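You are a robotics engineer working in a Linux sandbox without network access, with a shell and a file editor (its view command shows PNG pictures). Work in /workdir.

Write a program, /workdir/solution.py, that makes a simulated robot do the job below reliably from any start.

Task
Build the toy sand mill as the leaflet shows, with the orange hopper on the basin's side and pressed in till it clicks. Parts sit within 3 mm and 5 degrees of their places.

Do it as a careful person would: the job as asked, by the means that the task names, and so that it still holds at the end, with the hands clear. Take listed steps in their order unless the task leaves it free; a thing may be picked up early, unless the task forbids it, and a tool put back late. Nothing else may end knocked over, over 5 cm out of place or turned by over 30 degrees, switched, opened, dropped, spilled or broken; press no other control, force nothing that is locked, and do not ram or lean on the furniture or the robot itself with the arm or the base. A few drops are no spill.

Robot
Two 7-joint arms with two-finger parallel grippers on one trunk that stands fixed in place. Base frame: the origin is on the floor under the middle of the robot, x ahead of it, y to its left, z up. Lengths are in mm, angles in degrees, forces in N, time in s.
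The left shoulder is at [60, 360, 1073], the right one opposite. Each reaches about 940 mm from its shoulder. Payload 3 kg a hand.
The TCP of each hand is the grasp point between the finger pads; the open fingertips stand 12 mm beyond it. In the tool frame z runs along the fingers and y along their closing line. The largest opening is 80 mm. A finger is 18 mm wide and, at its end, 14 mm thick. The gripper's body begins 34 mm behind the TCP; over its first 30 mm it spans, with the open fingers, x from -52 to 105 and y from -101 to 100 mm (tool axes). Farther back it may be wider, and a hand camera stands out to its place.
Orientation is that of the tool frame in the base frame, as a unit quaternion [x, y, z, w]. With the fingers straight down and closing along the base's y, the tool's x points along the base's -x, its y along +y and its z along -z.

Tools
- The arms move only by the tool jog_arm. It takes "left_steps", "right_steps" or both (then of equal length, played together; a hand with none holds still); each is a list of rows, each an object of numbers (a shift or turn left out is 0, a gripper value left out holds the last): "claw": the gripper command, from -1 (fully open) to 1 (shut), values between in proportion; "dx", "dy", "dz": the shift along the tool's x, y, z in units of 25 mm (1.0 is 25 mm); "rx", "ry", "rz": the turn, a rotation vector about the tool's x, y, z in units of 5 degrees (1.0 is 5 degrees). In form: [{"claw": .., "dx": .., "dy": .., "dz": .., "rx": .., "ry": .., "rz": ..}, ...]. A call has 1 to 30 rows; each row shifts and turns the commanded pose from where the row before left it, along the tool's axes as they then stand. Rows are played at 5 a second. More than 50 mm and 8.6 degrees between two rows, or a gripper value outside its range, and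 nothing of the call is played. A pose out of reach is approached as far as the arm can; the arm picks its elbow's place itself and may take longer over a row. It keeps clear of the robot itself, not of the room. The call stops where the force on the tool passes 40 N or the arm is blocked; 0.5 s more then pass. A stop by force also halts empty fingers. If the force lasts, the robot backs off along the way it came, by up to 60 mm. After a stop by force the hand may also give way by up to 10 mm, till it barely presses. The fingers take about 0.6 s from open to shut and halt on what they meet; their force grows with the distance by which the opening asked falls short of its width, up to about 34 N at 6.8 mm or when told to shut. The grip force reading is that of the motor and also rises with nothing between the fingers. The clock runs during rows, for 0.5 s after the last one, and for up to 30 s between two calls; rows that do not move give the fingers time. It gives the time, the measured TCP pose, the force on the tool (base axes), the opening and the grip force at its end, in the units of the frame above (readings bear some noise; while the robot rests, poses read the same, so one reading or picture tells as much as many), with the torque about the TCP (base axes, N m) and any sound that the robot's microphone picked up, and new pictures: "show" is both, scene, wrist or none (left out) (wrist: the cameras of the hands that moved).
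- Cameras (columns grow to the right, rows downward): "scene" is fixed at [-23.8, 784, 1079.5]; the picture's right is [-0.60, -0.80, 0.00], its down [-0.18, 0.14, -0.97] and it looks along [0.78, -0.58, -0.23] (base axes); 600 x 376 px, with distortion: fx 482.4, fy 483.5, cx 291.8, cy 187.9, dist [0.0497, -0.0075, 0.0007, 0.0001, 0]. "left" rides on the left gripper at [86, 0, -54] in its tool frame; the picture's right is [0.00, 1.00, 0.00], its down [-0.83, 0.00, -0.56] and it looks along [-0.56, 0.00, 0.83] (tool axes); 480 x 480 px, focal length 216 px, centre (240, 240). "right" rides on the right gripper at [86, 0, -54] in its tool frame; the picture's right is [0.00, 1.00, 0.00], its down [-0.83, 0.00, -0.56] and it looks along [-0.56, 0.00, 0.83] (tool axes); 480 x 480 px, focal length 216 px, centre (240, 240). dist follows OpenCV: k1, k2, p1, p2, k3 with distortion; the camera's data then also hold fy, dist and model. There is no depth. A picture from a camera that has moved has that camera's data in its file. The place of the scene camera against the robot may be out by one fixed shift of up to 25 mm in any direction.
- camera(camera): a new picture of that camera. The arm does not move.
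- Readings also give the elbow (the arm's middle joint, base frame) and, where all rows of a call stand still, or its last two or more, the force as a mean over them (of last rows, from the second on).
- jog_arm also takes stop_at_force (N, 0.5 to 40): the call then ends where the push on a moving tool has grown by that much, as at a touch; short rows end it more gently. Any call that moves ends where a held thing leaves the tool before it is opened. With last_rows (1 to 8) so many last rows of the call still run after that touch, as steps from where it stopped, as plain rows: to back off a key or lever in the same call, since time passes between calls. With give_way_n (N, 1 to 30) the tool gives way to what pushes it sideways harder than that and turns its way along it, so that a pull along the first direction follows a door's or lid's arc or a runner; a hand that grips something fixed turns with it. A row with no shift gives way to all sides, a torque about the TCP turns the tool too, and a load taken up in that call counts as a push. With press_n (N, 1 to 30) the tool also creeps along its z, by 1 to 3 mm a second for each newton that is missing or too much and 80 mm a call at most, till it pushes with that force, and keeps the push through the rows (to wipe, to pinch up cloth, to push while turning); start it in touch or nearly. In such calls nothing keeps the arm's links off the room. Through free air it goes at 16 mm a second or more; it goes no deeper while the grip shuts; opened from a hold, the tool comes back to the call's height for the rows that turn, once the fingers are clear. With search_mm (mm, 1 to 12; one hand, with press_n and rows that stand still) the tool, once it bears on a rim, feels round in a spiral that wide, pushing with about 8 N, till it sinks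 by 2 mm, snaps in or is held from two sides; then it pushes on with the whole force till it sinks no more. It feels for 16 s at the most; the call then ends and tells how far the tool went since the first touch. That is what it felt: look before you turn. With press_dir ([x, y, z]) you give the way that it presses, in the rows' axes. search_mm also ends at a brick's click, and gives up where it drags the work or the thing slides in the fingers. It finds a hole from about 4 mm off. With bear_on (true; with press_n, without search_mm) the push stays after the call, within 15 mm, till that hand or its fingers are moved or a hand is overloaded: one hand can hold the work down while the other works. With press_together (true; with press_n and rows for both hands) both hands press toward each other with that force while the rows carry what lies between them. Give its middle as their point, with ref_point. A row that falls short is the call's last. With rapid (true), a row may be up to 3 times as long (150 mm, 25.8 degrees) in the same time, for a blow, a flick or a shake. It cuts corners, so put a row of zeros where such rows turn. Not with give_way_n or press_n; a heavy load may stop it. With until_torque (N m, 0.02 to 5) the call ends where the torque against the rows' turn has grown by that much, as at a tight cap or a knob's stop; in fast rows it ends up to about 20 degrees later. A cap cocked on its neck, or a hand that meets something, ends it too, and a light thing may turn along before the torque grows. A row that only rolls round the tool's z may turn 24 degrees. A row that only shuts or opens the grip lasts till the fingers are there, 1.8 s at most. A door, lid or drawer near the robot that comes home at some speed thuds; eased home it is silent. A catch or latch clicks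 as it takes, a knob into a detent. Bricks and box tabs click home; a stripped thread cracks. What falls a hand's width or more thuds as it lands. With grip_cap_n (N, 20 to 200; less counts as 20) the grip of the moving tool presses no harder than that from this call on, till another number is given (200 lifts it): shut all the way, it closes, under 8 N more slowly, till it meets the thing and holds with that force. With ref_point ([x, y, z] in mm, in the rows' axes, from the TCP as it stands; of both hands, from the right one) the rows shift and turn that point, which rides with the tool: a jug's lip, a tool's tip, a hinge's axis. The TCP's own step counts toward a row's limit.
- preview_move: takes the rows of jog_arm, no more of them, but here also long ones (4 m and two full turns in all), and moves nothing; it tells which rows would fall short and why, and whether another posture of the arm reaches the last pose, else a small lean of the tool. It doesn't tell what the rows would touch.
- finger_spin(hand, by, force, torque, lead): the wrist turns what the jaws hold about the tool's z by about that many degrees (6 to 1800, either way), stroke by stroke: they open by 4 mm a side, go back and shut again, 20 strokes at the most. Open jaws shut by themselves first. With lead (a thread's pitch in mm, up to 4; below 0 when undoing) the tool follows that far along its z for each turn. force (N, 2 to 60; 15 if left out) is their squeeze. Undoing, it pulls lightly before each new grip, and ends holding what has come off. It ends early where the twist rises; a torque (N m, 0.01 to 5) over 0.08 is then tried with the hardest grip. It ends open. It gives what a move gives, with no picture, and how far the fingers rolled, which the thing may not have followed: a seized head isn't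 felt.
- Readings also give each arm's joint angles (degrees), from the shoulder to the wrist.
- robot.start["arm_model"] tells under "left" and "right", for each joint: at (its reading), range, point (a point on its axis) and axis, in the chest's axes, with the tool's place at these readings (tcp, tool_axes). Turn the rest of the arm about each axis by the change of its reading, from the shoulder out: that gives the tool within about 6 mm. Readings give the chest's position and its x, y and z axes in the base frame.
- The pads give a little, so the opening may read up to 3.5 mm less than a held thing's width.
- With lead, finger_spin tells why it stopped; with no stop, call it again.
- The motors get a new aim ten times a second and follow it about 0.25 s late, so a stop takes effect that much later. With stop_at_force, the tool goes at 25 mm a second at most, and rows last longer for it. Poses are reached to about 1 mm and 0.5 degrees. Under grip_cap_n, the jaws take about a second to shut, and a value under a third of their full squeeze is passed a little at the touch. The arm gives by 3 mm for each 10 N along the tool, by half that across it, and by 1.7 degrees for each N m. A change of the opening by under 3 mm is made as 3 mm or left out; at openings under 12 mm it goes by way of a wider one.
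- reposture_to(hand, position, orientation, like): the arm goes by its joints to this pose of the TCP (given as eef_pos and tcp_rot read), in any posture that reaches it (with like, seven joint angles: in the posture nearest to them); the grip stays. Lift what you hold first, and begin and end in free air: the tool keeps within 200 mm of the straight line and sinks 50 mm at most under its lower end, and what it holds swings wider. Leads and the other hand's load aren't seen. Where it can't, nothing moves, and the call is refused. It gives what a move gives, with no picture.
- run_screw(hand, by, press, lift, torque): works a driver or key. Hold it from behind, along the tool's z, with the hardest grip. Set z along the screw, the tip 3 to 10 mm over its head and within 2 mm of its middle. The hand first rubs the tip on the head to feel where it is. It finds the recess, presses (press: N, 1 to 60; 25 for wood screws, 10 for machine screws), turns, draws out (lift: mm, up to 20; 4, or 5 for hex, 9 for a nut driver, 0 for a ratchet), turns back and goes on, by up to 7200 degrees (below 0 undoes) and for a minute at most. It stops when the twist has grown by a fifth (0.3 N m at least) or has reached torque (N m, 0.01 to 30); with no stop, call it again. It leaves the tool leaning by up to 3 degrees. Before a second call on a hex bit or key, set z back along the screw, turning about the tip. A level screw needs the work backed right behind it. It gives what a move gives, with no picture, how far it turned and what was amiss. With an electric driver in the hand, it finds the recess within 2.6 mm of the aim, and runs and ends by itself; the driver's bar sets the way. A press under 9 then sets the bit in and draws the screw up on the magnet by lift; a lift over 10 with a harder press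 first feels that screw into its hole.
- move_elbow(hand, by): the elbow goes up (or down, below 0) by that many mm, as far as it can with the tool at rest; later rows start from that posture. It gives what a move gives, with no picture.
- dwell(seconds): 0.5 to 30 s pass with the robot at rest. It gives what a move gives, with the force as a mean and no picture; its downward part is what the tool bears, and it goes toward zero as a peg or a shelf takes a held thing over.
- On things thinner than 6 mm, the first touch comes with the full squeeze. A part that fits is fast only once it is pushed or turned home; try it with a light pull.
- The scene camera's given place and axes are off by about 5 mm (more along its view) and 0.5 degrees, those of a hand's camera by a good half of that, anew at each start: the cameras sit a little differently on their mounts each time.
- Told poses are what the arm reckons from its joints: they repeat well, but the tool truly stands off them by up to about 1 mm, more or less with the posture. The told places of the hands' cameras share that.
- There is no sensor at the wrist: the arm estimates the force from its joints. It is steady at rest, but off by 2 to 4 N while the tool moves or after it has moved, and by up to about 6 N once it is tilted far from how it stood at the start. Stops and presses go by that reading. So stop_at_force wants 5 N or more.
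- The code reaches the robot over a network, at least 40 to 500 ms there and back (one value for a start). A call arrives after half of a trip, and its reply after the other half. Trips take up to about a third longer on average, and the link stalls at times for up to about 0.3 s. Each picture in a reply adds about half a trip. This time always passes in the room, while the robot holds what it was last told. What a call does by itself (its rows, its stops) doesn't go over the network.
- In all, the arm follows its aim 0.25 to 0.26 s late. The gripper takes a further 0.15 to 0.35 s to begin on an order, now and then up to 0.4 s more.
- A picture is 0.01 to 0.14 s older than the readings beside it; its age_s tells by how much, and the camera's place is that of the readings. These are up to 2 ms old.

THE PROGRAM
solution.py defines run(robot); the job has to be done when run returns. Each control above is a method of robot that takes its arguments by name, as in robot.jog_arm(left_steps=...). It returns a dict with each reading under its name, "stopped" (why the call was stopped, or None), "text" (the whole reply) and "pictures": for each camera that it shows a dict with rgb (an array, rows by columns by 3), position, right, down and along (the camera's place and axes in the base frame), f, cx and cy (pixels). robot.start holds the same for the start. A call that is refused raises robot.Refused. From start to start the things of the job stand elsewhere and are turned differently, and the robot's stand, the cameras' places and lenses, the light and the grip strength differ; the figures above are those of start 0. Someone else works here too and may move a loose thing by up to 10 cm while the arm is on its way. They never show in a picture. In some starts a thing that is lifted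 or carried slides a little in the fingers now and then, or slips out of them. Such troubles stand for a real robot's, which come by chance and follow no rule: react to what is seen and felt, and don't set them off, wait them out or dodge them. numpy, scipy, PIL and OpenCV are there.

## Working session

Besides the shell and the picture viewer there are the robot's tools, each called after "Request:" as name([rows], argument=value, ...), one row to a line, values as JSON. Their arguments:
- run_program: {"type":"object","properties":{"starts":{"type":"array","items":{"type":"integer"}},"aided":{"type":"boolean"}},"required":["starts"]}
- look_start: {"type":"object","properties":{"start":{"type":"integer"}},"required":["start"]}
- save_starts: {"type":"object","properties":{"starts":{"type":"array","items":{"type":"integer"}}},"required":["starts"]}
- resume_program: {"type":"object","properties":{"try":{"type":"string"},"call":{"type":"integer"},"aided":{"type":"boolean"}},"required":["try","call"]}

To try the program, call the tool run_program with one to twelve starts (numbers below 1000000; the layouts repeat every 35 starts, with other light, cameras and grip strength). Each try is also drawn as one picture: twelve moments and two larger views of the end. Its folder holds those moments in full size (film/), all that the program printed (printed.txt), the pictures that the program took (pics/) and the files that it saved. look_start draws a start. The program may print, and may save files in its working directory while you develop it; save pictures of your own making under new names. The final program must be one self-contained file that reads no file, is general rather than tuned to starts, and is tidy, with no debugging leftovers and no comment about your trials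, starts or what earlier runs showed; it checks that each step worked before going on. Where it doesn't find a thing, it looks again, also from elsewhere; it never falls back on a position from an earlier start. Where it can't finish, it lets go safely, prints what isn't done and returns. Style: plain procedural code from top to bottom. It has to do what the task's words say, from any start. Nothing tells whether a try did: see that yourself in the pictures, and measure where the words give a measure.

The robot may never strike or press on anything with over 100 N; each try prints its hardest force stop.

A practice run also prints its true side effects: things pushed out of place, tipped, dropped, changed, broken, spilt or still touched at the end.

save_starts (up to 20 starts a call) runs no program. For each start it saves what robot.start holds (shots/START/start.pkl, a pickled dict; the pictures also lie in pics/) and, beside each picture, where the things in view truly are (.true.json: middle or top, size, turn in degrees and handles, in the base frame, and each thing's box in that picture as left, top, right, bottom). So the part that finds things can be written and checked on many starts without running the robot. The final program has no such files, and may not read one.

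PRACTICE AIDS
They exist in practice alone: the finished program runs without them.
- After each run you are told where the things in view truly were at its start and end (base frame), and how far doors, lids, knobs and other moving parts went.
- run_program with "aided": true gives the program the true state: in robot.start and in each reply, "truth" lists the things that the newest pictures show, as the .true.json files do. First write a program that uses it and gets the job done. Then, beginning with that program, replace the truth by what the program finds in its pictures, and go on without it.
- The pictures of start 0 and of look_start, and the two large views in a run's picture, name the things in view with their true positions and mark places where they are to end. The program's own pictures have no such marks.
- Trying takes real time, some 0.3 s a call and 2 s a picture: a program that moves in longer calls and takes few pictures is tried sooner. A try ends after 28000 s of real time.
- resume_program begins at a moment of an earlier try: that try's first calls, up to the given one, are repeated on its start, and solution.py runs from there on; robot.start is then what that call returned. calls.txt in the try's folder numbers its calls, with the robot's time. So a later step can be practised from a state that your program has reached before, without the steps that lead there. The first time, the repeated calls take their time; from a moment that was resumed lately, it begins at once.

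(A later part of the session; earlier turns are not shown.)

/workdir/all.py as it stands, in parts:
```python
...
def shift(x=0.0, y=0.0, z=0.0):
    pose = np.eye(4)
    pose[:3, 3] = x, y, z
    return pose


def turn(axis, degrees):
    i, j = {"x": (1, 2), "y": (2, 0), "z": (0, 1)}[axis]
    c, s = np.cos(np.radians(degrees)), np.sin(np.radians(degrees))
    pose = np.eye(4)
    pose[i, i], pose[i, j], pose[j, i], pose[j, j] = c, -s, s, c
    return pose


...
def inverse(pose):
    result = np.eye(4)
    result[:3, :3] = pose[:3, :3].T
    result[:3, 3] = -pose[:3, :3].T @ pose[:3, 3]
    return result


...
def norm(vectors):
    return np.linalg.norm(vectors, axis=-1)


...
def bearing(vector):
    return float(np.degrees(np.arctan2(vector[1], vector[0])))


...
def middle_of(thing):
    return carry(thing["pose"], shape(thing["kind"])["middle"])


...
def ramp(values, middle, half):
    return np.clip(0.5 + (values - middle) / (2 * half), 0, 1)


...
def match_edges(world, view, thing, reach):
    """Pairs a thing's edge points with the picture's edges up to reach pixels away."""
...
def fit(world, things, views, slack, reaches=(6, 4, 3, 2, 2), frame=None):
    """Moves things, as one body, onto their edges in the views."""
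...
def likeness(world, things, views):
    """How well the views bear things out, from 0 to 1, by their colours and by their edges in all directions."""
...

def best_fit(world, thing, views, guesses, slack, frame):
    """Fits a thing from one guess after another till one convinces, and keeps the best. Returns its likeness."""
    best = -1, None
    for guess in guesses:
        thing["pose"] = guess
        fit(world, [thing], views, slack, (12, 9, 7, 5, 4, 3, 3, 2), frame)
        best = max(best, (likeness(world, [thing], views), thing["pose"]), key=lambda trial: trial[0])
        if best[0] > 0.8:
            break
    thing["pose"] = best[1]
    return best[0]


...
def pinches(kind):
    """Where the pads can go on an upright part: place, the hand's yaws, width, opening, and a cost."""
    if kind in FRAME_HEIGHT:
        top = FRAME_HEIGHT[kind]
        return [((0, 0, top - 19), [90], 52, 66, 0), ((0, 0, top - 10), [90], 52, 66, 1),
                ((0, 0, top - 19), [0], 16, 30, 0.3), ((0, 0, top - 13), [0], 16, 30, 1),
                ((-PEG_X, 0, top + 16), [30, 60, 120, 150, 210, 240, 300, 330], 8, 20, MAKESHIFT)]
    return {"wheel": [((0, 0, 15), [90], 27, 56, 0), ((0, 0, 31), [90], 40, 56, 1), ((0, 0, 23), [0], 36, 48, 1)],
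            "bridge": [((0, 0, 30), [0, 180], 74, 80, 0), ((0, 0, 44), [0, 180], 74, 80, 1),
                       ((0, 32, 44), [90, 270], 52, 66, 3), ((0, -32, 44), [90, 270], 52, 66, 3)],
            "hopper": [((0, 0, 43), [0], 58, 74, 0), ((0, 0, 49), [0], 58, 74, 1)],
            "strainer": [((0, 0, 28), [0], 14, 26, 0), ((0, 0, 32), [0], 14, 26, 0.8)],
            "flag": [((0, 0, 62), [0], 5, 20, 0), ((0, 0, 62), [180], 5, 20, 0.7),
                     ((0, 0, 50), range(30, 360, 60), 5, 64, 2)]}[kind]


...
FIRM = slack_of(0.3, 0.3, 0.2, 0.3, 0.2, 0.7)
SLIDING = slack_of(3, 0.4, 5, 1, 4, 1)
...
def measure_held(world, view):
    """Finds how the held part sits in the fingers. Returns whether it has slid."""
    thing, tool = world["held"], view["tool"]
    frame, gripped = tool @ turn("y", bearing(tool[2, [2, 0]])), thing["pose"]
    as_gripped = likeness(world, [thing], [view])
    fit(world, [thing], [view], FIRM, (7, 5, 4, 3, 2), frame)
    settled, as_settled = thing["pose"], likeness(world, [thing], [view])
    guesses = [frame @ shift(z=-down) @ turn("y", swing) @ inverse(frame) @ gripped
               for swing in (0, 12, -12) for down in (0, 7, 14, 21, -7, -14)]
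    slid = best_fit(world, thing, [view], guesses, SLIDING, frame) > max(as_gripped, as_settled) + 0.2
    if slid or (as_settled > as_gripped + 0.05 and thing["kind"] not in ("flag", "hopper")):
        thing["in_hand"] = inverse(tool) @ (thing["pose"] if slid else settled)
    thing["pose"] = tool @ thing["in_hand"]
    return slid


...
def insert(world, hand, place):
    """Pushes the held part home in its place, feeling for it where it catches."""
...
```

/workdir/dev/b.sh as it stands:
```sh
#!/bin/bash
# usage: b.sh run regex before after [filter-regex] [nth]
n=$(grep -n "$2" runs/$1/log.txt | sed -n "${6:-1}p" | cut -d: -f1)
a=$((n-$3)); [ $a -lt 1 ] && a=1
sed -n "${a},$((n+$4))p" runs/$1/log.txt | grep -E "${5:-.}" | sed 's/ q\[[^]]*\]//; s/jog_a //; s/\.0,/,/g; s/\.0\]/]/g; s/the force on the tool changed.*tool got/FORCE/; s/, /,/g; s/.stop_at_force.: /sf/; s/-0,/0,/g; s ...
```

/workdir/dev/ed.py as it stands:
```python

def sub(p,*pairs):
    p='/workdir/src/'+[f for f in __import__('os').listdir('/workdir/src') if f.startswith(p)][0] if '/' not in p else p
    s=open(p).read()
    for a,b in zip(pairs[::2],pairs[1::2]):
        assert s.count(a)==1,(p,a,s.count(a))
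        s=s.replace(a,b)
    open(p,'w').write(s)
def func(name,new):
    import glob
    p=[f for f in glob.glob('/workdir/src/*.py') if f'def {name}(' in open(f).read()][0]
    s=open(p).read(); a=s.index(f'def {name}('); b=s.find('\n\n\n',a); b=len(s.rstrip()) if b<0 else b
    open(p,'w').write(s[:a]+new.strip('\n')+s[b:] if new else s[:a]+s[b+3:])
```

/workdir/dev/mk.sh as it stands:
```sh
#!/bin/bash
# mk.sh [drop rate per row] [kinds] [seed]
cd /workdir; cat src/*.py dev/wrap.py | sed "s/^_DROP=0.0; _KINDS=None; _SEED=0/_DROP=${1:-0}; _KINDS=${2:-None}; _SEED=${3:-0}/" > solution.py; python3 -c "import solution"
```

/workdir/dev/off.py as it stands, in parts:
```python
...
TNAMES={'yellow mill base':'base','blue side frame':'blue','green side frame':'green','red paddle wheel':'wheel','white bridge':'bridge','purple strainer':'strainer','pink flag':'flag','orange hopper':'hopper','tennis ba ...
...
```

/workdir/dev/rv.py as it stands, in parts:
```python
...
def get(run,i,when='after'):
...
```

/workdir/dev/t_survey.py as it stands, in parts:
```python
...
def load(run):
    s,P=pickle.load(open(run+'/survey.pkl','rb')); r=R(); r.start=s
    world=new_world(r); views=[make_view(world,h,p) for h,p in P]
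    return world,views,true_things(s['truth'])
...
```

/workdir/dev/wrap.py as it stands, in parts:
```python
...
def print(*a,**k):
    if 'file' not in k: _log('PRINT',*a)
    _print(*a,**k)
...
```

View /workdir/pics/m.png

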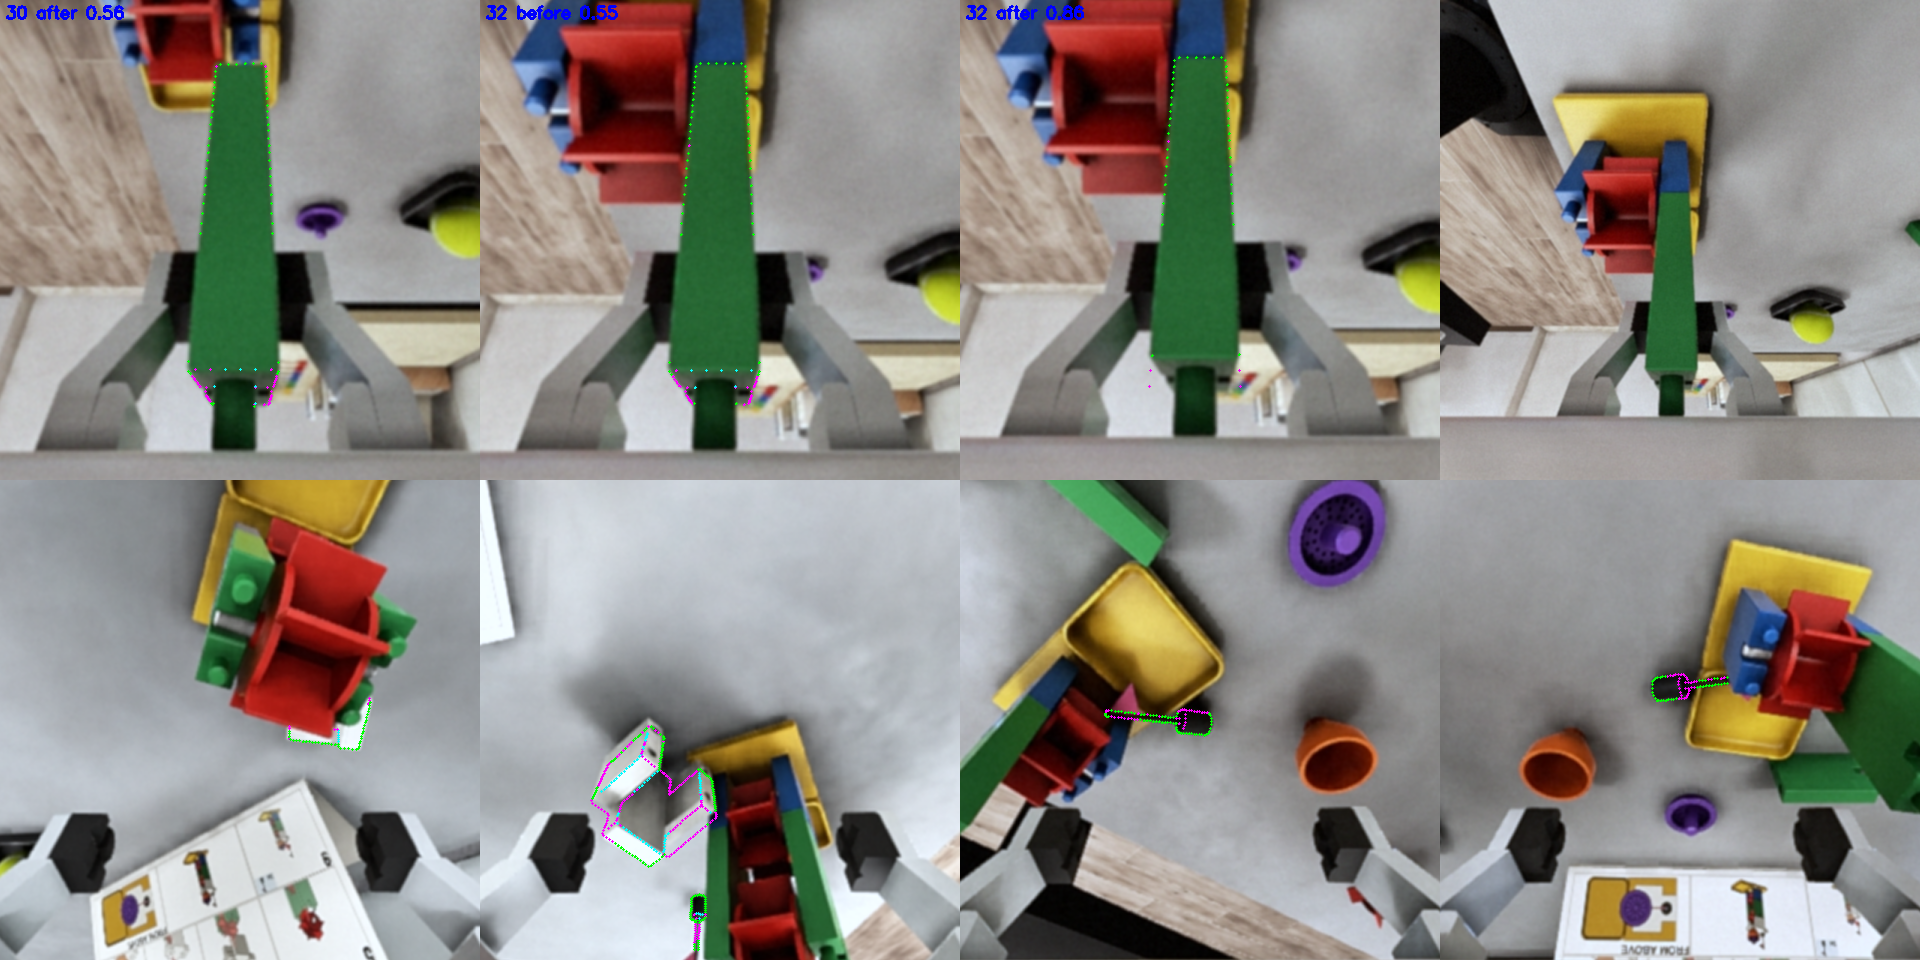

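```bash
cd /workdir && export OMP_NUM_THREADS=1 OPENBLAS_NUM_THREADS=1; cat > dev/reg4.py <<'E'
"""held views: print the cases where slid is flagged or truth says it slid, with supports"""
import sys; sys.path.insert(0,'/workdir/dev')
from rv import *
def support(w,th,v):
    m=match_edges(w,v,th,3); return float(np.sum(m['weights']*(1-ramp(np.abs(m['offsets']),1.3,0.6))))
for run in sys.argv[1:]:
    run=run.split('/')[-1]; s,P=pickle.load(open(f'/workdir/runs/{run}/pics.pkl','rb'))
    for i,d in enumerate(P):
        if not d['before']['held']: continue
        w,v,d=get(run,i,'before'); th=w['held']; tool=v['tool']; th['pose']=tool@th['in_hand']
        T=[t for t in d['truth'] or [] if TNAMES.get(t['name'])==th['kind']]
        err=lambda: min([norm(t['centre']-middle_of(th)) for t in T],default=-1)
        frame,gripped=tool@turn('y',bearing(tool[2,[2,0]])),th['pose']
        a=likeness(w,[th],[v]); sa=support(w,th,v); ea=err()
        if a>0.8 and ea<2.5: continue
        fit(w,[th],[v],FIRM,(7,5,4,3,2),frame); b=likeness(w,[th],[v]); sb=support(w,th,v); eb=err()
        G=[frame@shift(z=-down)@turn('y',sw)@inverse(frame)@gripped for sw in (0,12,-12) for down in (0,7,14,21,-7,-14)]
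        c=best_fit(w,th,[v],G,SLIDING,frame); sc=support(w,th,v); ec=err()
        if c>max(a,b)+0.12 or ea>2.5: print(run,i,d['who'][:6],th['kind'],round(th['width']),f"{a:.2f}/{sa:.0f}/{ea:.1f}  {b:.2f}/{sb:.0f}/{eb:.1f}  {c:.2f}/{sc:.0f}/{ec:.1f}",'SLID' if c>max(a,b)+.2 else '',flush=True)
E
(python3 dev/reg4.py runs/015_* runs/016_start2[0-4] runs/018_start10[0-2] > /tmp/a.txt 2>&1 &); python3 dev/reg4.py runs/017_* runs/018_start10[3-5] runs/016_start2[67] > /tmp/b.txt 2>&1; sleep 20; cat /tmp/a.txt /tmp/b.txt
```

```text
015_start12 67 line_u flag 5 0.13/19/16.4  0.13/19/16.4  0.81/60/2.2 SLID
015_start15 26 line_u wheel 33 0.08/27/4.0  0.24/57/3.5  0.76/148/1.7 SLID
015_start15 67 line_u strainer 13 0.29/42/4.0  0.68/88/4.1  0.93/110/1.8 SLID
015_start15 77 set_do flag 5 0.59/66/2.1  0.69/75/2.4  0.84/79/2.2 
015_start17 10 line_u blue 52 0.24/22/11.0  0.23/21/11.0  0.89/109/0.6 SLID
015_start17 18 insert blue 16 0.63/70/0.8  0.63/71/0.9  0.77/68/1.7 
015_start18 30 insert wheel 33 0.56/60/1.1  0.60/73/1.4  0.77/91/0.7 
015_start18 36 insert green 52 0.42/49/1.9  0.48/55/1.9  0.65/58/2.2 
016_start20 16 set_do blue 16 0.30/27/1.2  0.48/47/1.2  0.81/71/3.3 SLID
016_start21 96 line_u flag 5 0.63/55/0.8  0.65/57/0.7  0.80/63/4.4 
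016_start22 70 insert flag 5 0.57/30/1.2  0.65/31/1.1  0.80/33/6.3 
018_start100 14 set_do blue 52 0.04/4/24.6  0.07/7/24.6  0.91/116/0.2 SLID
018_start100 32 insert green 16 0.55/63/1.1  0.57/66/1.2  0.86/50/4.4 SLID
018_start100 33 line_u green 16 0.81/50/4.4  0.76/49/4.4  0.82/50/3.5 
018_start100 34 line_u green 16 0.85/49/4.5  0.76/49/4.5  0.58/66/1.5 
018_start100 35 insert green 16 0.86/50/3.6  0.77/49/3.6  0.86/52/3.2 
018_start100 36 line_u green 16 0.60/47/3.9  0.71/49/3.9  0.85/52/3.5 
018_start100 37 line_u green 16 0.71/49/4.0  0.67/49/3.9  0.67/75/3.2 
018_start100 38 insert green 16 0.76/50/3.9  0.73/50/3.9  0.84/51/4.1 
018_start100 39 line_u green 16 0.67/48/4.5  0.65/49/4.5  0.81/86/2.4 
018_start100 40 line_u green 16 0.68/49/3.9  0.66/50/3.8  0.80/87/2.9 
018_start100 41 insert green 16 0.70/49/3.8  0.68/52/3.8  0.85/52/3.2 
018_start100 113 line_u hopper 57 0.55/70/1.7  0.55/89/1.4  0.69/70/1.0 
018_start101 21 set_do blue 52 0.52/54/2.8  0.54/57/2.6  0.81/65/4.2 SLID
018_start101 73 line_u green 52 0.61/70/2.7  0.78/98/1.9  0.80/103/1.1 
018_start101 84 line_u wheel 26 0.61/101/2.5  0.74/134/1.8  0.80/142/0.8 
018_start101 86 insert wheel 26 0.53/48/2.7  0.68/66/2.3  0.75/78/1.5 
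018_start101 90 line_u bridge 74 0.49/61/3.3  0.72/95/2.6  0.83/110/1.4 
018_start101 118 line_u strainer 13 0.71/130/2.5  0.79/139/1.9  0.89/147/0.7 
018_start102 20 set_do blue 16 0.88/31/4.2  0.90/31/4.1  0.90/31/3.1 
017_start25 64 insert flag 5 0.60/40/1.7  0.62/39/1.8  0.77/43/3.0 
017_start29 43 line_u wheel 25 0.10/34/2.1  0.47/91/1.7  0.82/150/1.2 SLID
017_start30 8 line_u blue 52 0.41/45/2.7  0.64/73/1.8  0.64/74/1.5 
017_start30 26 line_u green 16 0.25/32/2.5  0.41/57/2.5  0.61/68/1.6 
017_start30 27 line_u green 16 0.37/51/3.5  0.42/53/3.3  0.80/48/3.3 SLID
017_start30 28 set_do green 16 0.82/50/3.5  0.87/53/3.3  0.68/71/4.6 
017_start30 44 line_u wheel 26 0.18/59/3.1  0.78/141/1.6  0.82/147/1.6 
017_start30 50 line_u bridge 74 0.09/7/3.0  0.82/81/1.8  0.82/80/1.8 
017_start30 66 line_u strainer 13 0.66/70/1.8  0.71/81/1.7  0.83/94/0.9 
017_start30 67 line_u strainer 13 0.65/70/2.2  0.67/77/2.1  0.85/94/1.3 
017_start30 68 insert strainer 13 0.56/54/2.2  0.59/64/2.2  0.80/76/0.9 SLID
017_start30 71 line_u flag 5 0.35/35/4.3  0.41/39/3.9  0.86/53/1.7 SLID
017_start30 75 line_u flag 5 0.37/36/3.6  0.59/44/2.9  0.81/52/3.0 SLID
017_start30 80 line_u flag 5 0.45/42/2.8  0.64/50/2.3  0.80/50/1.5 
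017_start30 81 insert flag 5 0.34/25/3.1  0.49/30/2.8  0.72/34/1.5 SLID
017_start33 28 line_u wheel 26 0.27/62/3.0  0.70/123/2.3  0.92/159/1.2 SLID
017_start34 28 line_u wheel 25 0.34/75/2.2  0.68/112/1.7  0.82/153/0.4 
018_start105 10 line_u blue 16 0.21/15/0.8  0.53/51/0.8  0.80/70/5.7 SLID
018_start105 11 set_do blue 16 0.81/71/5.5  0.81/72/5.6  0.80/72/5.9 
018_start105 33 line_u wheel 25 0.21/57/2.7  0.64/108/2.2  0.76/146/1.5 
018_start105 34 line_u wheel 25 0.45/61/1.8  0.57/94/1.7  0.71/110/0.4 
018_start105 44 line_u green 52 0.01/2/30.6  0.14/21/30.6  0.72/117/0.4 SLID
016_start26 61 insert wheel 32 0.01/5/5.5  0.01/5/5.4  0.77/96/0.7 SLID
016_start26 90 line_u wheel 32 0.04/17/6.3  0.06/18/6.2  0.80/147/0.8 SLID
```

```bash
cd /workdir && export OMP_NUM_THREADS=1 OPENBLAS_NUM_THREADS=1 && cat > /tmp/e.py <<'E'
import sys; sys.path.insert(0,'/workdir/dev')
from ed import *
sub('50','((0, 0, top - 19), [0], 16, 30, 0.3), ((0, 0, top - 13), [0], 16, 30, 1)','((0, 0, top - 19), [0], 16, 30, 1.5), ((0, 0, top - 13), [0], 16, 30, 2)')
sub('20','''def best_fit(''','''def edge_support(world, thing, view):
    """How many of a thing's edge points lie on edges of the picture."""
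    match = match_edges(world, view, thing, 3)
    return match["weights"] @ (np.abs(match["offsets"]) < 1.3)


def best_fit(''')
sub('60','''    settled, as_settled = thing["pose"], likeness(world, [thing], [view])
''','''    settled, as_settled, support = thing["pose"], likeness(world, [thing], [view]), edge_support(world, thing, view)
''','''    if slid or (as_settled > as_gripped + 0.05 and thing["kind"] not in ("flag", "hopper")):
        thing["in_hand"] = inverse(tool) @ (thing["pose"] if slid else settled)
''','''    if slid and edge_support(world, thing, view) > support:
        thing["in_hand"] = inverse(tool) @ thing["pose"]
    elif as_settled > as_gripped + 0.05 and thing["kind"] not in ("flag", "hopper"):
        thing["in_hand"] = inverse(tool) @ settled
''')
E
python3 /tmp/e.py; bash dev/mk.sh 0; (python3 dev/t_plan.py $(seq 0 16) > /tmp/a.txt 2>&1 &) ; python3 dev/t_plan.py $(seq 17 34) > /tmp/b.txt 2>&1; sleep 15; cat /tmp/a.txt /tmp/b.txt | grep -E "FAIL|!|jump|Error"; cat /tmp/a.txt /tmp/b.txt | awk '{printf "%s:%s ",$1,$(NF-1)}'
```

```text
0:12 1:13 2:11 3:11 4:10 5:12 6:10 7:10 8:11 9:12 10:11 11:10 12:11 13:11 14:11 15:12 17:12 18:10 19:10 20:10 21:10 22:10 23:10 24:10 25:10 26:10 27:13 28:10 29:10 30:10 31:10 32:11 33:10 34:13 
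```

Request:
run_program(starts=[105,106,107,108,109,110,111,112,113,114,115,116], aided=true)

```text
start 105: the program ran to its end; ended at 535 s after 292 calls; force stops 0; side effects: none; picture: runs/019_start105/film.png
truly, at the start (base frame, mm): yellow mill base middle [808.0, 330.0, 755.0], turned -61.0 degrees; blue side frame middle [600.0, 361.0, 778.0], turned 28.0 degrees; blue side frame middle [638.0, 447.0, 778.0], turned -122.0 degrees; red paddle wheel middle [782.0, 635.0, 776.0], turned -153.0 degrees; green side frame middle [558.0, 128.0, 790.0], turned -36.0 degrees; green side frame middle [714.0, 173.0, 790.0], turned 22.0 degrees; red paddle wheel middle [776.0, -210.0, 776.0], turned -55.0 degrees; white bridge middle [558.0, 519.0, 769.0], turned -163.0 degrees; purple strainer middle [821.0, 155.0, 760.0], turned -134.0 degrees; pink flag middle [663.0, 385.0, 786.0], turned 49.0 degrees; orange hopper middle [633.0, -44.0, 770.0], turned 10.0 degrees; tennis ball middle [863.0, 25.0, 780.0], turned 118.0 degrees
truly, at the end (base frame, mm): yellow mill base middle [809.0, 331.0, 755.0], turned -61.0 degrees; blue side frame middle [769.0, 344.0, 792.0], turned -61.0 degrees; blue side frame middle [820.0, 372.0, 792.0], turned -61.0 degrees; red paddle wheel middle [795.0, 358.0, 808.0], turned 119.0 degrees; green side frame middle [820.0, 372.0, 864.0], turned -61.0 degrees; green side frame middle [769.0, 344.0, 864.0], turned -61.0 degrees; red paddle wheel middle [795.0, 359.0, 892.0], turned -61.0 degrees; white bridge middle [793.0, 360.0, 927.0], turned -61.0 degrees; purple strainer middle [805.0, 339.0, 1001.0], turned -143.0 degrees; pink flag middle [782.0, 380.0, 985.0], turned -62.0 degrees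; orange hopper middle [805.0, 338.0, 967.0], turned 6.0 degrees

start 106: the program ran to its end; ended at 657 s after 333 calls; force stops 0; side effects: none; picture: runs/019_start106/film.png
truly, at the start (base frame, mm): yellow mill base middle [790.0, 181.0, 759.0], turned -1.0 degrees; blue side frame middle [640.0, 54.0, 782.0], turned 78.0 degrees; blue side frame middle [576.0, 249.0, 782.0], turned -96.0 degrees; red paddle wheel middle [762.0, 473.0, 780.0], turned 113.0 degrees; green side frame middle [709.0, 20.0, 794.0], turned 86.0 degrees; green side frame middle [613.0, 160.0, 794.0], turned -110.0 degrees; red paddle wheel middle [628.0, -127.0, 780.0], turned 116.0 degrees; white bridge middle [557.0, 401.0, 772.0], turned 21.0 degrees; purple strainer middle [737.0, -236.0, 763.0], turned 124.0 degrees; pink flag middle [853.0, 316.0, 789.0], turned -149.0 degrees; orange hopper middle [875.0, 16.0, 773.0], turned 134.0 degrees; tennis ball middle [901.0, -96.0, 783.0], turned 116.0 degrees; black trinket dish middle [901.0, -96.0, 756.0], turned -64.0 degrees
truly, at the end (base frame, mm): yellow mill base middle [790.0, 181.0, 759.0], turned -1.0 degrees; blue side frame middle [759.0, 153.0, 796.0], turned -1.0 degrees; blue side frame middle [759.0, 211.0, 796.0], turned 179.0 degrees; red paddle wheel middle [758.0, 182.0, 812.0], turned 179.0 degrees; green side frame middle [759.0, 211.0, 868.0], turned 179.0 degrees; green side frame middle [759.0, 153.0, 868.0], turned 180.0 degrees; red paddle wheel middle [759.0, 182.0, 896.0], turned -180.0 degrees; white bridge middle [756.0, 182.0, 930.0], turned 0.0 degrees; purple strainer middle [781.0, 181.0, 1004.0], turned 57.0 degrees; pink flag middle [732.0, 182.0, 988.0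], turned 0.0 degrees; orange hopper middle [781.0, 181.0, 970.0], turned 160.0 degrees
Setback: the paddle wheel left its place

start 107: the program ran to its end; ended at 565 s after 290 calls; force stops 0; side effects: none; picture: runs/019_start107/film.png
truly, at the start (base frame, mm): yellow mill base middle [501.0, 454.0, 747.0], turned -161.0 degrees; blue side frame middle [768.0, 443.0, 770.0], turned -159.0 degrees; blue side frame middle [776.0, 361.0, 770.0], turned -53.0 degrees; red paddle wheel middle [676.0, 676.0, 768.0], turned 24.0 degrees; green side frame middle [718.0, 344.0, 782.0], turned -12.0 degrees; green side frame middle [807.0, -145.0, 782.0], turned 111.0 degrees; red paddle wheel middle [690.0, -102.0, 768.0], turned -37.0 degrees; white bridge middle [471.0, 299.0, 761.0], turned 82.0 degrees; purple strainer middle [855.0, 228.0, 752.0], turned -170.0 degrees; pink flag middle [653.0, 550.0, 778.0], turned 37.0 degrees; orange hopper middle [690.0, 180.0, 762.0], turned -6.0 degrees; tennis ball middle [782.0, 72.0, 772.0], turned 69.0 degrees; black trinket dish middle [782.0, 72.0, 745.0], turned -111.0 degrees
truly, at the end (base frame, mm): yellow mill base middle [501.0, 454.0, 747.0], turned -161.0 degrees; blue side frame middle [540.0, 437.0, 784.0], turned -161.0 degrees; red paddle wheel middle [531.0, 465.0, 800.0], turned 19.0 degrees; green side frame middle [541.0, 437.0, 856.0], turned 19.0 degrees; red paddle wheel middle [531.0, 464.0, 884.0], turned 20.0 degrees; white bridge middle [534.0, 465.0, 919.0], turned -160.0 degrees; purple strainer middle [511.0, 457.0, 993.0], turned -172.0 degrees; pink flag middle [556.0, 473.0, 977.0], turned -160.0 degrees; orange hopper middle [511.0, 456.0, 959.0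], turned -4.0 degrees

start 108: the program ran to its end; ended at 613 s after 299 calls; force stops 0; side effects: none; picture: runs/019_start108/film.png
truly, at the start (base frame, mm): yellow mill base middle [697.0, 174.0, 743.0], turned 15.0 degrees; blue side frame middle [717.0, 461.0, 766.0], turned -52.0 degrees; blue side frame middle [839.0, 295.0, 766.0], turned -26.0 degrees; red paddle wheel middle [592.0, 486.0, 764.0], turned -84.0 degrees; green side frame middle [574.0, 273.0, 778.0], turned 28.0 degrees; green side frame middle [571.0, 110.0, 778.0], turned 17.0 degrees; red paddle wheel middle [676.0, -203.0, 764.0], turned 11.0 degrees; white bridge middle [487.0, 420.0, 756.0], turned -180.0 degrees; purple strainer middle [773.0, 75.0, 747.0], turned -101.0 degrees; pink flag middle [632.0, 343.0, 773.0], turned 147.0 degrees; orange hopper middle [867.0, 90.0, 757.0], turned 87.0 degrees
truly, at the end (base frame, mm): yellow mill base middle [697.0, 173.0, 743.0], turned 15.0 degrees; blue side frame middle [660.0, 192.0, 780.0], turned 15.0 degrees; blue side frame middle [675.0, 136.0, 780.0], turned 15.0 degrees; red paddle wheel middle [668.0, 164.0, 796.0], turned -165.0 degrees; green side frame middle [660.0, 192.0, 852.0], turned 15.0 degrees; green side frame middle [675.0, 136.0, 852.0], turned 15.0 degrees; red paddle wheel middle [668.0, 164.0, 880.0], turned 15.0 degrees; white bridge middle [665.0, 163.0, 914.0], turned 15.0 degrees; purple strainer middle [689.0, 169.0, 989.0], turned -165.0 degrees; pink flag middle [643.0, 158.0, 972.0], turned 15.0 degrees; orange hopper middle [689.0, 170.0, 955.0], turned 30.0 degrees

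start 109: the program ran to its end; ended at 576 s after 312 calls; force stops 0; side effects: none; picture: runs/019_start109/film.png
truly, at the start (base frame, mm): yellow mill base middle [552.0, 130.0, 751.0], turned 76.0 degrees; blue side frame middle [461.0, 365.0, 774.0], turned -110.0 degrees; blue side frame middle [670.0, 264.0, 774.0], turned 15.0 degrees; red paddle wheel middle [634.0, 524.0, 772.0], turned 135.0 degrees; green side frame middle [563.0, -227.0, 786.0], turned -67.0 degrees; green side frame middle [814.0, 16.0, 786.0], turned -92.0 degrees; red paddle wheel middle [683.0, -29.0, 772.0], turned -41.0 degrees; white bridge middle [743.0, 103.0, 764.0], turned 23.0 degrees; purple strainer middle [514.0, -93.0, 755.0], turned 135.0 degrees; pink flag middle [526.0, 306.0, 781.0], turned -81.0 degrees; orange hopper middle [739.0, -132.0, 765.0], turned 80.0 degrees; tennis ball middle [835.0, -292.0, 775.0], turned 94.0 degrees; black trinket dish middle [835.0, -292.0, 748.0], turned -86.0 degrees
truly, at the end (base frame, mm): yellow mill base middle [552.0, 131.0, 751.0], turned 77.0 degrees; blue side frame middle [573.0, 93.0, 788.0], turned -104.0 degrees; blue side frame middle [517.0, 107.0, 788.0], turned 76.0 degrees; red paddle wheel middle [546.0, 100.0, 804.0], turned 77.0 degrees; green side frame middle [517.0, 107.0, 860.0], turned -103.0 degrees; green side frame middle [573.0, 94.0, 860.0], turned 76.0 degrees; red paddle wheel middle [545.0, 101.0, 888.0], turned -103.0 degrees; white bridge middle [545.0, 98.0, 922.0], turned 76.0 degrees; purple strainer middle [551.0, 122.0, 996.0], turned 142.0 degrees; pink flag middle [539.0, 76.0, 980.0], turned 77.0 degrees; orange hopper middle [551.0, 122.0, 962.0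], turned 79.0 degrees
Setback: the blue frame slipped out of the fingers

start 110: the program ran to its end; ended at 726 s after 319 calls; force stops 0; side effects: none; picture: runs/019_start110/film.png
truly, at the start (base frame, mm): yellow mill base middle [634.0, 216.0, 752.0], turned -169.0 degrees; blue side frame middle [653.0, 373.0, 775.0], turned -166.0 degrees; blue side frame middle [500.0, 284.0, 775.0], turned -114.0 degrees; red paddle wheel middle [590.0, 475.0, 773.0], turned 134.0 degrees; green side frame middle [520.0, -176.0, 787.0], turned 27.0 degrees; green side frame middle [496.0, 210.0, 787.0], turned 57.0 degrees; red paddle wheel middle [607.0, -58.0, 773.0], turned -79.0 degrees; white bridge middle [797.0, 399.0, 765.0], turned -57.0 degrees; purple strainer middle [624.0, 61.0, 756.0], turned -32.0 degrees; pink flag middle [677.0, 516.0, 782.0], turned 64.0 degrees; orange hopper middle [798.0, 167.0, 766.0], turned 55.0 degrees; tennis ball middle [914.0, -44.0, 776.0], turned 89.0 degrees; black trinket dish middle [914.0, -44.0, 749.0], turned -91.0 degrees
truly, at the end (base frame, mm): yellow mill base middle [634.0, 216.0, 752.0], turned -169.0 degrees; blue side frame middle [671.0, 193.0, 789.0], turned -169.0 degrees; blue side frame middle [660.0, 250.0, 789.0], turned -169.0 degrees; red paddle wheel middle [666.0, 222.0, 805.0], turned 12.0 degrees; green side frame middle [672.0, 193.0, 861.0], turned 11.0 degrees; green side frame middle [660.0, 250.0, 861.0], turned 11.0 degrees; red paddle wheel middle [666.0, 222.0, 889.0], turned -169.0 degrees; white bridge middle [669.0, 223.0, 923.0], turned -169.0 degrees; purple strainer middle [644.0, 218.0, 997.0], turned -27.0 degrees; pink flag middle [691.0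, 228.0, 981.0], turned -169.0 degrees; orange hopper middle [644.0, 218.0, 963.0], turned 77.0 degrees

start 111: the program ran to its end; ended at 525 s after 280 calls; force stops 0; side effects: none; picture: runs/019_start111/film.png
truly, at the start (base frame, mm): yellow mill base middle [580.0, 29.0, 759.0], turned -178.0 degrees; blue side frame middle [455.0, -117.0, 782.0], turned -105.0 degrees; blue side frame middle [615.0, 341.0, 782.0], turned 5.0 degrees; red paddle wheel middle [484.0, 269.0, 780.0], turned 157.0 degrees; green side frame middle [519.0, -164.0, 794.0], turned -137.0 degrees; green side frame middle [801.0, 153.0, 794.0], turned 62.0 degrees; red paddle wheel middle [482.0, -312.0, 780.0], turned 50.0 degrees; white bridge middle [628.0, 182.0, 773.0], turned -18.0 degrees; purple strainer middle [750.0, 40.0, 764.0], turned 125.0 degrees; pink flag middle [720.0, 198.0, 790.0], turned -70.0 degrees; orange hopper middle [593.0, -382.0, 774.0], turned -31.0 degrees; tennis ball middle [756.0, -263.0, 784.0], turned 127.0 degrees; black trinket dish middle [756.0, -263.0, 757.0], turned -53.0 degrees
truly, at the end (base frame, mm): yellow mill base middle [580.0, 29.0, 759.0], turned -178.0 degrees; blue side frame middle [611.0, 59.0, 796.0], turned -178.0 degrees; blue side frame middle [613.0, 1.0, 796.0], turned 2.0 degrees; red paddle wheel middle [612.0, 30.0, 812.0], turned -179.0 degrees; green side frame middle [613.0, 1.0, 868.0], turned -179.0 degrees; green side frame middle [612.0, 59.0, 868.0], turned 1.0 degrees; red paddle wheel middle [612.0, 30.0, 896.0], turned -179.0 degrees; white bridge middle [616.0, 31.0, 931.0], turned -179.0 degrees; purple strainer middle [591.0, 30.0, 1005.0], turned 124.0 degrees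; pink flag middle [639.0, 31.0, 989.0], turned -178.0 degrees; orange hopper middle [591.0, 30.0, 971.0], turned -32.0 degrees

start 112: the program ran to its end; ended at 1086 s after 557 calls; force stops 0; side effects: none; picture: runs/019_start112/film.png
truly, at the start (base frame, mm): yellow mill base middle [613.0, -103.0, 747.0], turned -160.0 degrees; blue side frame middle [573.0, 250.0, 770.0], turned 3.0 degrees; blue side frame middle [645.0, 211.0, 770.0], turned 175.0 degrees; red paddle wheel middle [449.0, 208.0, 768.0], turned 29.0 degrees; green side frame middle [506.0, -251.0, 782.0], turned 148.0 degrees; green side frame middle [572.0, -390.0, 782.0], turned 46.0 degrees; red paddle wheel middle [456.0, -1.0, 768.0], turned -169.0 degrees; white bridge middle [538.0, 365.0, 760.0], turned -67.0 degrees; purple strainer middle [447.0, -118.0, 751.0], turned 172.0 degrees; pink flag middle [605.0, 110.0, 777.0], turned -161.0 degrees; orange hopper middle [788.0, -143.0, 761.0], turned -121.0 degrees; tennis ball middle [808.0, -387.0, 771.0], turned 65.0 degrees; black trinket dish middle [808.0, -387.0, 744.0], turned -115.0 degrees
truly, at the end (base frame, mm): yellow mill base middle [613.0, -103.0, 747.0], turned -160.0 degrees; blue side frame middle [653.0, -120.0, 784.0], turned 20.0 degrees; blue side frame middle [633.0, -65.0, 784.0], turned -160.0 degrees; red paddle wheel middle [644.0, -92.0, 800.0], turned 20.0 degrees; green side frame middle [634.0, -65.0, 856.0], turned 20.0 degrees; green side frame middle [654.0, -120.0, 856.0], turned 20.0 degrees; red paddle wheel middle [644.0, -92.0, 884.0], turned -160.0 degrees; white bridge middle [647.0, -92.0, 918.0], turned -160.0 degrees; purple strainer middle [624.0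, -101.0, 992.0], turned 167.0 degrees; pink flag middle [669.0, -84.0, 976.0], turned -160.0 degrees; orange hopper middle [624.0, -100.0, 958.0], turned -125.0 degrees
Setback: the green frame does not sit right
Setback: there is no way to put the green frame down
Setback: the fingers missed the green frame
Setback: the green frame does not sit right
Setback: the green frame left its place

start 113: the program ran to its end; ended at 657 s after 317 calls; force stops 0; side effects: none; picture: runs/019_start113/film.png
truly, at the start (base frame, mm): yellow mill base middle [675.0, 139.0, 761.0], turned -24.0 degrees; blue side frame middle [573.0, 406.0, 784.0], turned 0.0 degrees; blue side frame middle [502.0, 277.0, 784.0], turned -145.0 degrees; red paddle wheel middle [625.0, 488.0, 782.0], turned -6.0 degrees; green side frame middle [698.0, -318.0, 796.0], turned 101.0 degrees; green side frame middle [772.0, -24.0, 796.0], turned 151.0 degrees; red paddle wheel middle [601.0, -282.0, 782.0], turned -89.0 degrees; white bridge middle [775.0, 371.0, 775.0], turned -97.0 degrees; purple strainer middle [834.0, 81.0, 766.0], turned -83.0 degrees; pink flag middle [553.0, 350.0, 792.0], turned -132.0 degrees; orange hopper middle [769.0, -267.0, 776.0], turned -3.0 degrees; tennis ball middle [884.0, -233.0, 786.0], turned 86.0 degrees; black trinket dish middle [884.0, -233.0, 759.0], turned -94.0 degrees
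truly, at the end (base frame, mm): yellow mill base middle [675.0, 140.0, 761.0], turned -25.0 degrees; blue side frame middle [635.0, 127.0, 798.0], turned -24.0 degrees; blue side frame middle [659.0, 179.0, 798.0], turned 155.0 degrees; red paddle wheel middle [647.0, 153.0, 814.0], turned -24.0 degrees; green side frame middle [635.0, 127.0, 870.0], turned 155.0 degrees; green side frame middle [660.0, 179.0, 870.0], turned 155.0 degrees; red paddle wheel middle [648.0, 152.0, 898.0], turned -25.0 degrees; white bridge middle [645.0, 154.0, 933.0], turned -25.0 degrees; purple strainer middle [668.0, 144.0, 1007.0], turned -83.0 degrees; pink flag middle [624.0, 163.0, 991.0], turned -25.0 degrees; orange hopper middle [668.0, 144.0, 973.0], turned -5.0 degrees

start 114: the program ran to its end; ended at 687 s after 319 calls; force stops 0; side effects: none; picture: runs/019_start114/film.png
truly, at the start (base frame, mm): yellow mill base middle [725.0, 141.0, 754.0], turned 170.0 degrees; blue side frame middle [616.0, 273.0, 777.0], turned 54.0 degrees; blue side frame middle [491.0, 112.0, 777.0], turned 167.0 degrees; red paddle wheel middle [719.0, 413.0, 775.0], turned 158.0 degrees; green side frame middle [684.0, -293.0, 789.0], turned -1.0 degrees; green side frame middle [735.0, -125.0, 789.0], turned -49.0 degrees; red paddle wheel middle [593.0, 4.0, 775.0], turned 87.0 degrees; white bridge middle [733.0, 270.0, 768.0], turned -177.0 degrees; purple strainer middle [765.0, -4.0, 759.0], turned 14.0 degrees; pink flag middle [842.0, 519.0, 785.0], turned 56.0 degrees; orange hopper middle [518.0, -210.0, 769.0], turned -176.0 degrees; tennis ball middle [864.0, -270.0, 779.0], turned 102.0 degrees; black trinket dish middle [864.0, -270.0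, 752.0], turned -78.0 degrees
truly, at the end (base frame, mm): yellow mill base middle [724.0, 142.0, 754.0], turned 170.0 degrees; blue side frame middle [750.0, 107.0, 791.0], turned -10.0 degrees; blue side frame middle [760.0, 165.0, 791.0], turned 170.0 degrees; red paddle wheel middle [755.0, 136.0, 807.0], turned 170.0 degrees; green side frame middle [750.0, 107.0, 863.0], turned -10.0 degrees; green side frame middle [761.0, 164.0, 863.0], turned -10.0 degrees; red paddle wheel middle [755.0, 136.0, 891.0], turned -10.0 degrees; white bridge middle [758.0, 135.0, 926.0], turned 170.0 degrees; purple strainer middle [734.0, 140.0, 1000.0], turned 18.0 degrees; pink flag middle [781.0, 131.0, 984.0], turned 170.0 degrees; orange hopper middle [734.0, 140.0, 966.0], turned -174.0 degrees

start 115: the program ran to its end; ended at 609 s after 311 calls; force stops 0; side effects: none; picture: runs/019_start115/film.png
truly, at the start (base frame, mm): yellow mill base middle [705.0, -38.0, 749.0], turned 1.0 degrees; blue side frame middle [876.0, 368.0, 772.0], turned -144.0 degrees; blue side frame middle [726.0, 76.0, 772.0], turned -15.0 degrees; red paddle wheel middle [612.0, 349.0, 770.0], turned -96.0 degrees; green side frame middle [520.0, -432.0, 784.0], turned -66.0 degrees; green side frame middle [669.0, -238.0, 784.0], turned -21.0 degrees; red paddle wheel middle [566.0, -182.0, 770.0], turned 126.0 degrees; white bridge middle [790.0, 213.0, 763.0], turned -61.0 degrees; purple strainer middle [506.0, -292.0, 754.0], turned -7.0 degrees; pink flag middle [842.0, 42.0, 780.0], turned -2.0 degrees; orange hopper middle [775.0, -188.0, 764.0], turned -142.0 degrees; tennis ball middle [714.0, -337.0, 774.0], turned 95.0 degrees; black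 trinket dish middle [714.0, -337.0, 747.0], turned -85.0 degrees
truly, at the end (base frame, mm): yellow mill base middle [706.0, -39.0, 749.0], turned 1.0 degrees; blue side frame middle [675.0, -69.0, 786.0], turned -179.0 degrees; blue side frame middle [674.0, -11.0, 786.0], turned 1.0 degrees; red paddle wheel middle [675.0, -39.0, 802.0], turned -179.0 degrees; green side frame middle [674.0, -11.0, 858.0], turned 1.0 degrees; green side frame middle [676.0, -69.0, 858.0], turned 1.0 degrees; red paddle wheel middle [674.0, -40.0, 886.0], turned 1.0 degrees; white bridge middle [672.0, -41.0, 921.0], turned 1.0 degrees; purple strainer middle [696.0, -40.0, 995.0], turned 12.0 degrees; pink flag middle [648.0, -41.0, 979.0], turned 2.0 degrees; orange hopper middle [697.0, -40.0, 961.0], turned -145.0 degrees

start 116: the program ran to its end; ended at 748 s after 389 calls; force stops 0; side effects: none; picture: runs/019_start116/film.png
truly, at the start (base frame, mm): yellow mill base middle [535.0, 166.0, 746.0], turned 90.0 degrees; blue side frame middle [487.0, 307.0, 769.0], turned 1.0 degrees; blue side frame middle [678.0, 181.0, 769.0], turned -96.0 degrees; red paddle wheel middle [513.0, 517.0, 767.0], turned 42.0 degrees; green side frame middle [508.0, 10.0, 781.0], turned -136.0 degrees; green side frame middle [629.0, 291.0, 781.0], turned 159.0 degrees; red paddle wheel middle [626.0, -136.0, 767.0], turned -171.0 degrees; white bridge middle [676.0, 574.0, 759.0], turned -122.0 degrees; purple strainer middle [770.0, 214.0, 750.0], turned 1.0 degrees; pink flag middle [708.0, 471.0, 776.0], turned 128.0 degrees; orange hopper middle [525.0, -122.0, 760.0], turned 151.0 degrees; tennis ball middle [778.0, 18.0, 770.0], turned 63.0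 degrees; black trinket dish middle [778.0, 18.0, 743.0], turned -117.0 degrees
truly, at the end (base frame, mm): yellow mill base middle [533.0, 167.0, 746.0], turned 90.0 degrees; blue side frame middle [504.0, 135.0, 783.0], turned -90.0 degrees; blue side frame middle [563.0, 135.0, 783.0], turned -90.0 degrees; red paddle wheel middle [534.0, 136.0, 799.0], turned 90.0 degrees; green side frame middle [562.0, 136.0, 855.0], turned -90.0 degrees; green side frame middle [504.0, 136.0, 855.0], turned 91.0 degrees; red paddle wheel middle [534.0, 136.0, 883.0], turned 90.0 degrees; white bridge middle [534.0, 132.0, 917.0], turned 90.0 degrees; purple strainer middle [533.0, 157.0, 992.0], turned 5.0 degrees; pink flag middle [534.0, 110.0, 975.0], turned 91.0 degrees; orange hopper middle [534.0, 157.0, 958.0], turned 156.0 degrees
Setback: the flag slipped out of the fingers
```

```bash
cd /workdir && export OMP_NUM_THREADS=1 OPENBLAS_NUM_THREADS=1; bash dev/b.sh 019_start112 "does not sit" 28 330 "PLAN|PRINT|best|hunt|PIC.*add_to" | cut -c1-190 | head -48
```

```text
151 PIC 39 right insert<add_to_mill
154 PIC 40 right add_to_mill<make_a_move
     best green mid [634.3,-65.5,855.7] yaw 19.3 tilt 0.0 0.0 | true [653,-120,856] yaw 20.0 tilt 0 z [808,903]
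159 PIC 41 right look_around<add_to_mill
162 PIC 42 right look_around<add_to_mill
166 PIC 43 right look_around<add_to_mill
     best green mid [634.6,-66.4,857.7] yaw 20.2 tilt 0.9 0.0 | true [653,-120,856] yaw 20.0 tilt 0 z [808,903]
PRINT Setback: the green frame does not sit right
     hunt green mid [589.6,-26.9,760.3] yaw 41.3 tilt 90.2 0.74 | true [590,-27,760] yaw -5.0 tilt 90 z [734,786]
PLAN green mid [589.6,-26.9,760.3] yaw 41.3 tilt 90.2 left width 16 lean 60 cost 4.4 to [490,135,733.7] yaw 90.0 tilt 0.0 False
PRINT Setback: there is no way to put the green frame down
     hunt green mid [548.7,-270.4,760.6] yaw 141.5 tilt 89.9 0.86 | true [549,-270,760] yaw 0.0 tilt 90 z [734,786]
PLAN green mid [548.7,-270.4,760.6] yaw 141.5 tilt 89.9 left width 16 lean 45 cost 2.2 to [490,135,733.7] yaw 90.0 tilt 0.0 False
PRINT Setback: the fingers missed the green frame
     hunt green mid [548.8,-270.1,759.9] yaw 25.6 tilt 90.2 0.84 | true [549,-270,760] yaw 0.0 tilt 90 z [734,786]
PLAN green mid [548.8,-270.1,759.9] yaw 25.6 tilt 90.2 left width 16 lean 60 cost 4.4 to [490,135,733.7] yaw -90.0 tilt 0.0 False
PLAN green mid [491,134.5,781.3] yaw 89.9 tilt 0.0 right width 52 lean 0 cost 0.2 to [634.1,-65.3,808.1] yaw -160.4 tilt 0.1 True
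289 PIC 67 right insert<add_to_mill
296 PIC 70 right insert<add_to_mill
299 PIC 71 right add_to_mill<make_a_move
     best green mid [634.1,-65.3,855.7] yaw 19.2 tilt 0.1 0.0 | true [653,-120,856] yaw 20.0 tilt 0 z [808,903]
304 PIC 72 right look_around<add_to_mill
307 PIC 73 right look_around<add_to_mill
311 PIC 74 right look_around<add_to_mill
     best green mid [635.1,-66.5,857.6] yaw 24.1 tilt 1.0 0.0 | true [653,-120,856] yaw 20.0 tilt 0 z [808,903]
PRINT Setback: the green frame does not sit right
     hunt green mid [711,2.9,747.9] yaw 109.9 tilt 99.6 0.87 | true [711,3,748] yaw -70.0 tilt 100 z [732,765]
PLAN green mid [711,2.9,747.9] yaw 109.9 tilt 99.6 left width 52 lean 90 cost 7.6 to [535,195,741.9] yaw -90.0 tilt 90.0 False
PRINT Setback: the green frame left its place
     hunt green mid [711.2,3.4,748.7] yaw 110.1 tilt 99.9 0.81 | true [711,3,748] yaw -70.0 tilt 100 z [732,765]
PLAN green mid [711.2,3.4,748.7] yaw 110.1 tilt 99.9 left width 52 lean 90 cost 7.6 to [535,195,741.9] yaw -90.0 tilt 90.0 False
     hunt green mid [488.7,194.5,742] yaw -90.1 tilt 90.5 0.92 | true [488,194,742] yaw 90.0 tilt 90 z [734,750]
PLAN green mid [488.7,194.5,742] yaw -90.1 tilt 90.5 right width 52 lean 45 cost 3.3 to [475,225,733.7] yaw 180.0 tilt 0.0 False
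PLAN green mid [475.6,224.6,781.3] yaw 0.2 tilt 0.0 right width 52 lean 0 cost 0.2 to [633.7,-65.3,808.1] yaw -160.2 tilt 0.1 True
417 PIC 98 right insert<add_to_mill
420 PIC 99 right add_to_mill<make_a_move
     best green mid [633.8,-64.8,855.5] yaw 19.7 tilt 0.2 0.75 | true [634,-65,856] yaw 20.0 tilt 0 z [808,903]
PLAN wheel mid [455.8,-1.1,767.4] yaw -169.4 tilt 0.0 left width 27 lean 0 cost 1.0 to [643.7,-92.4,883.7] yaw -160.4 tilt 0.1 True
```

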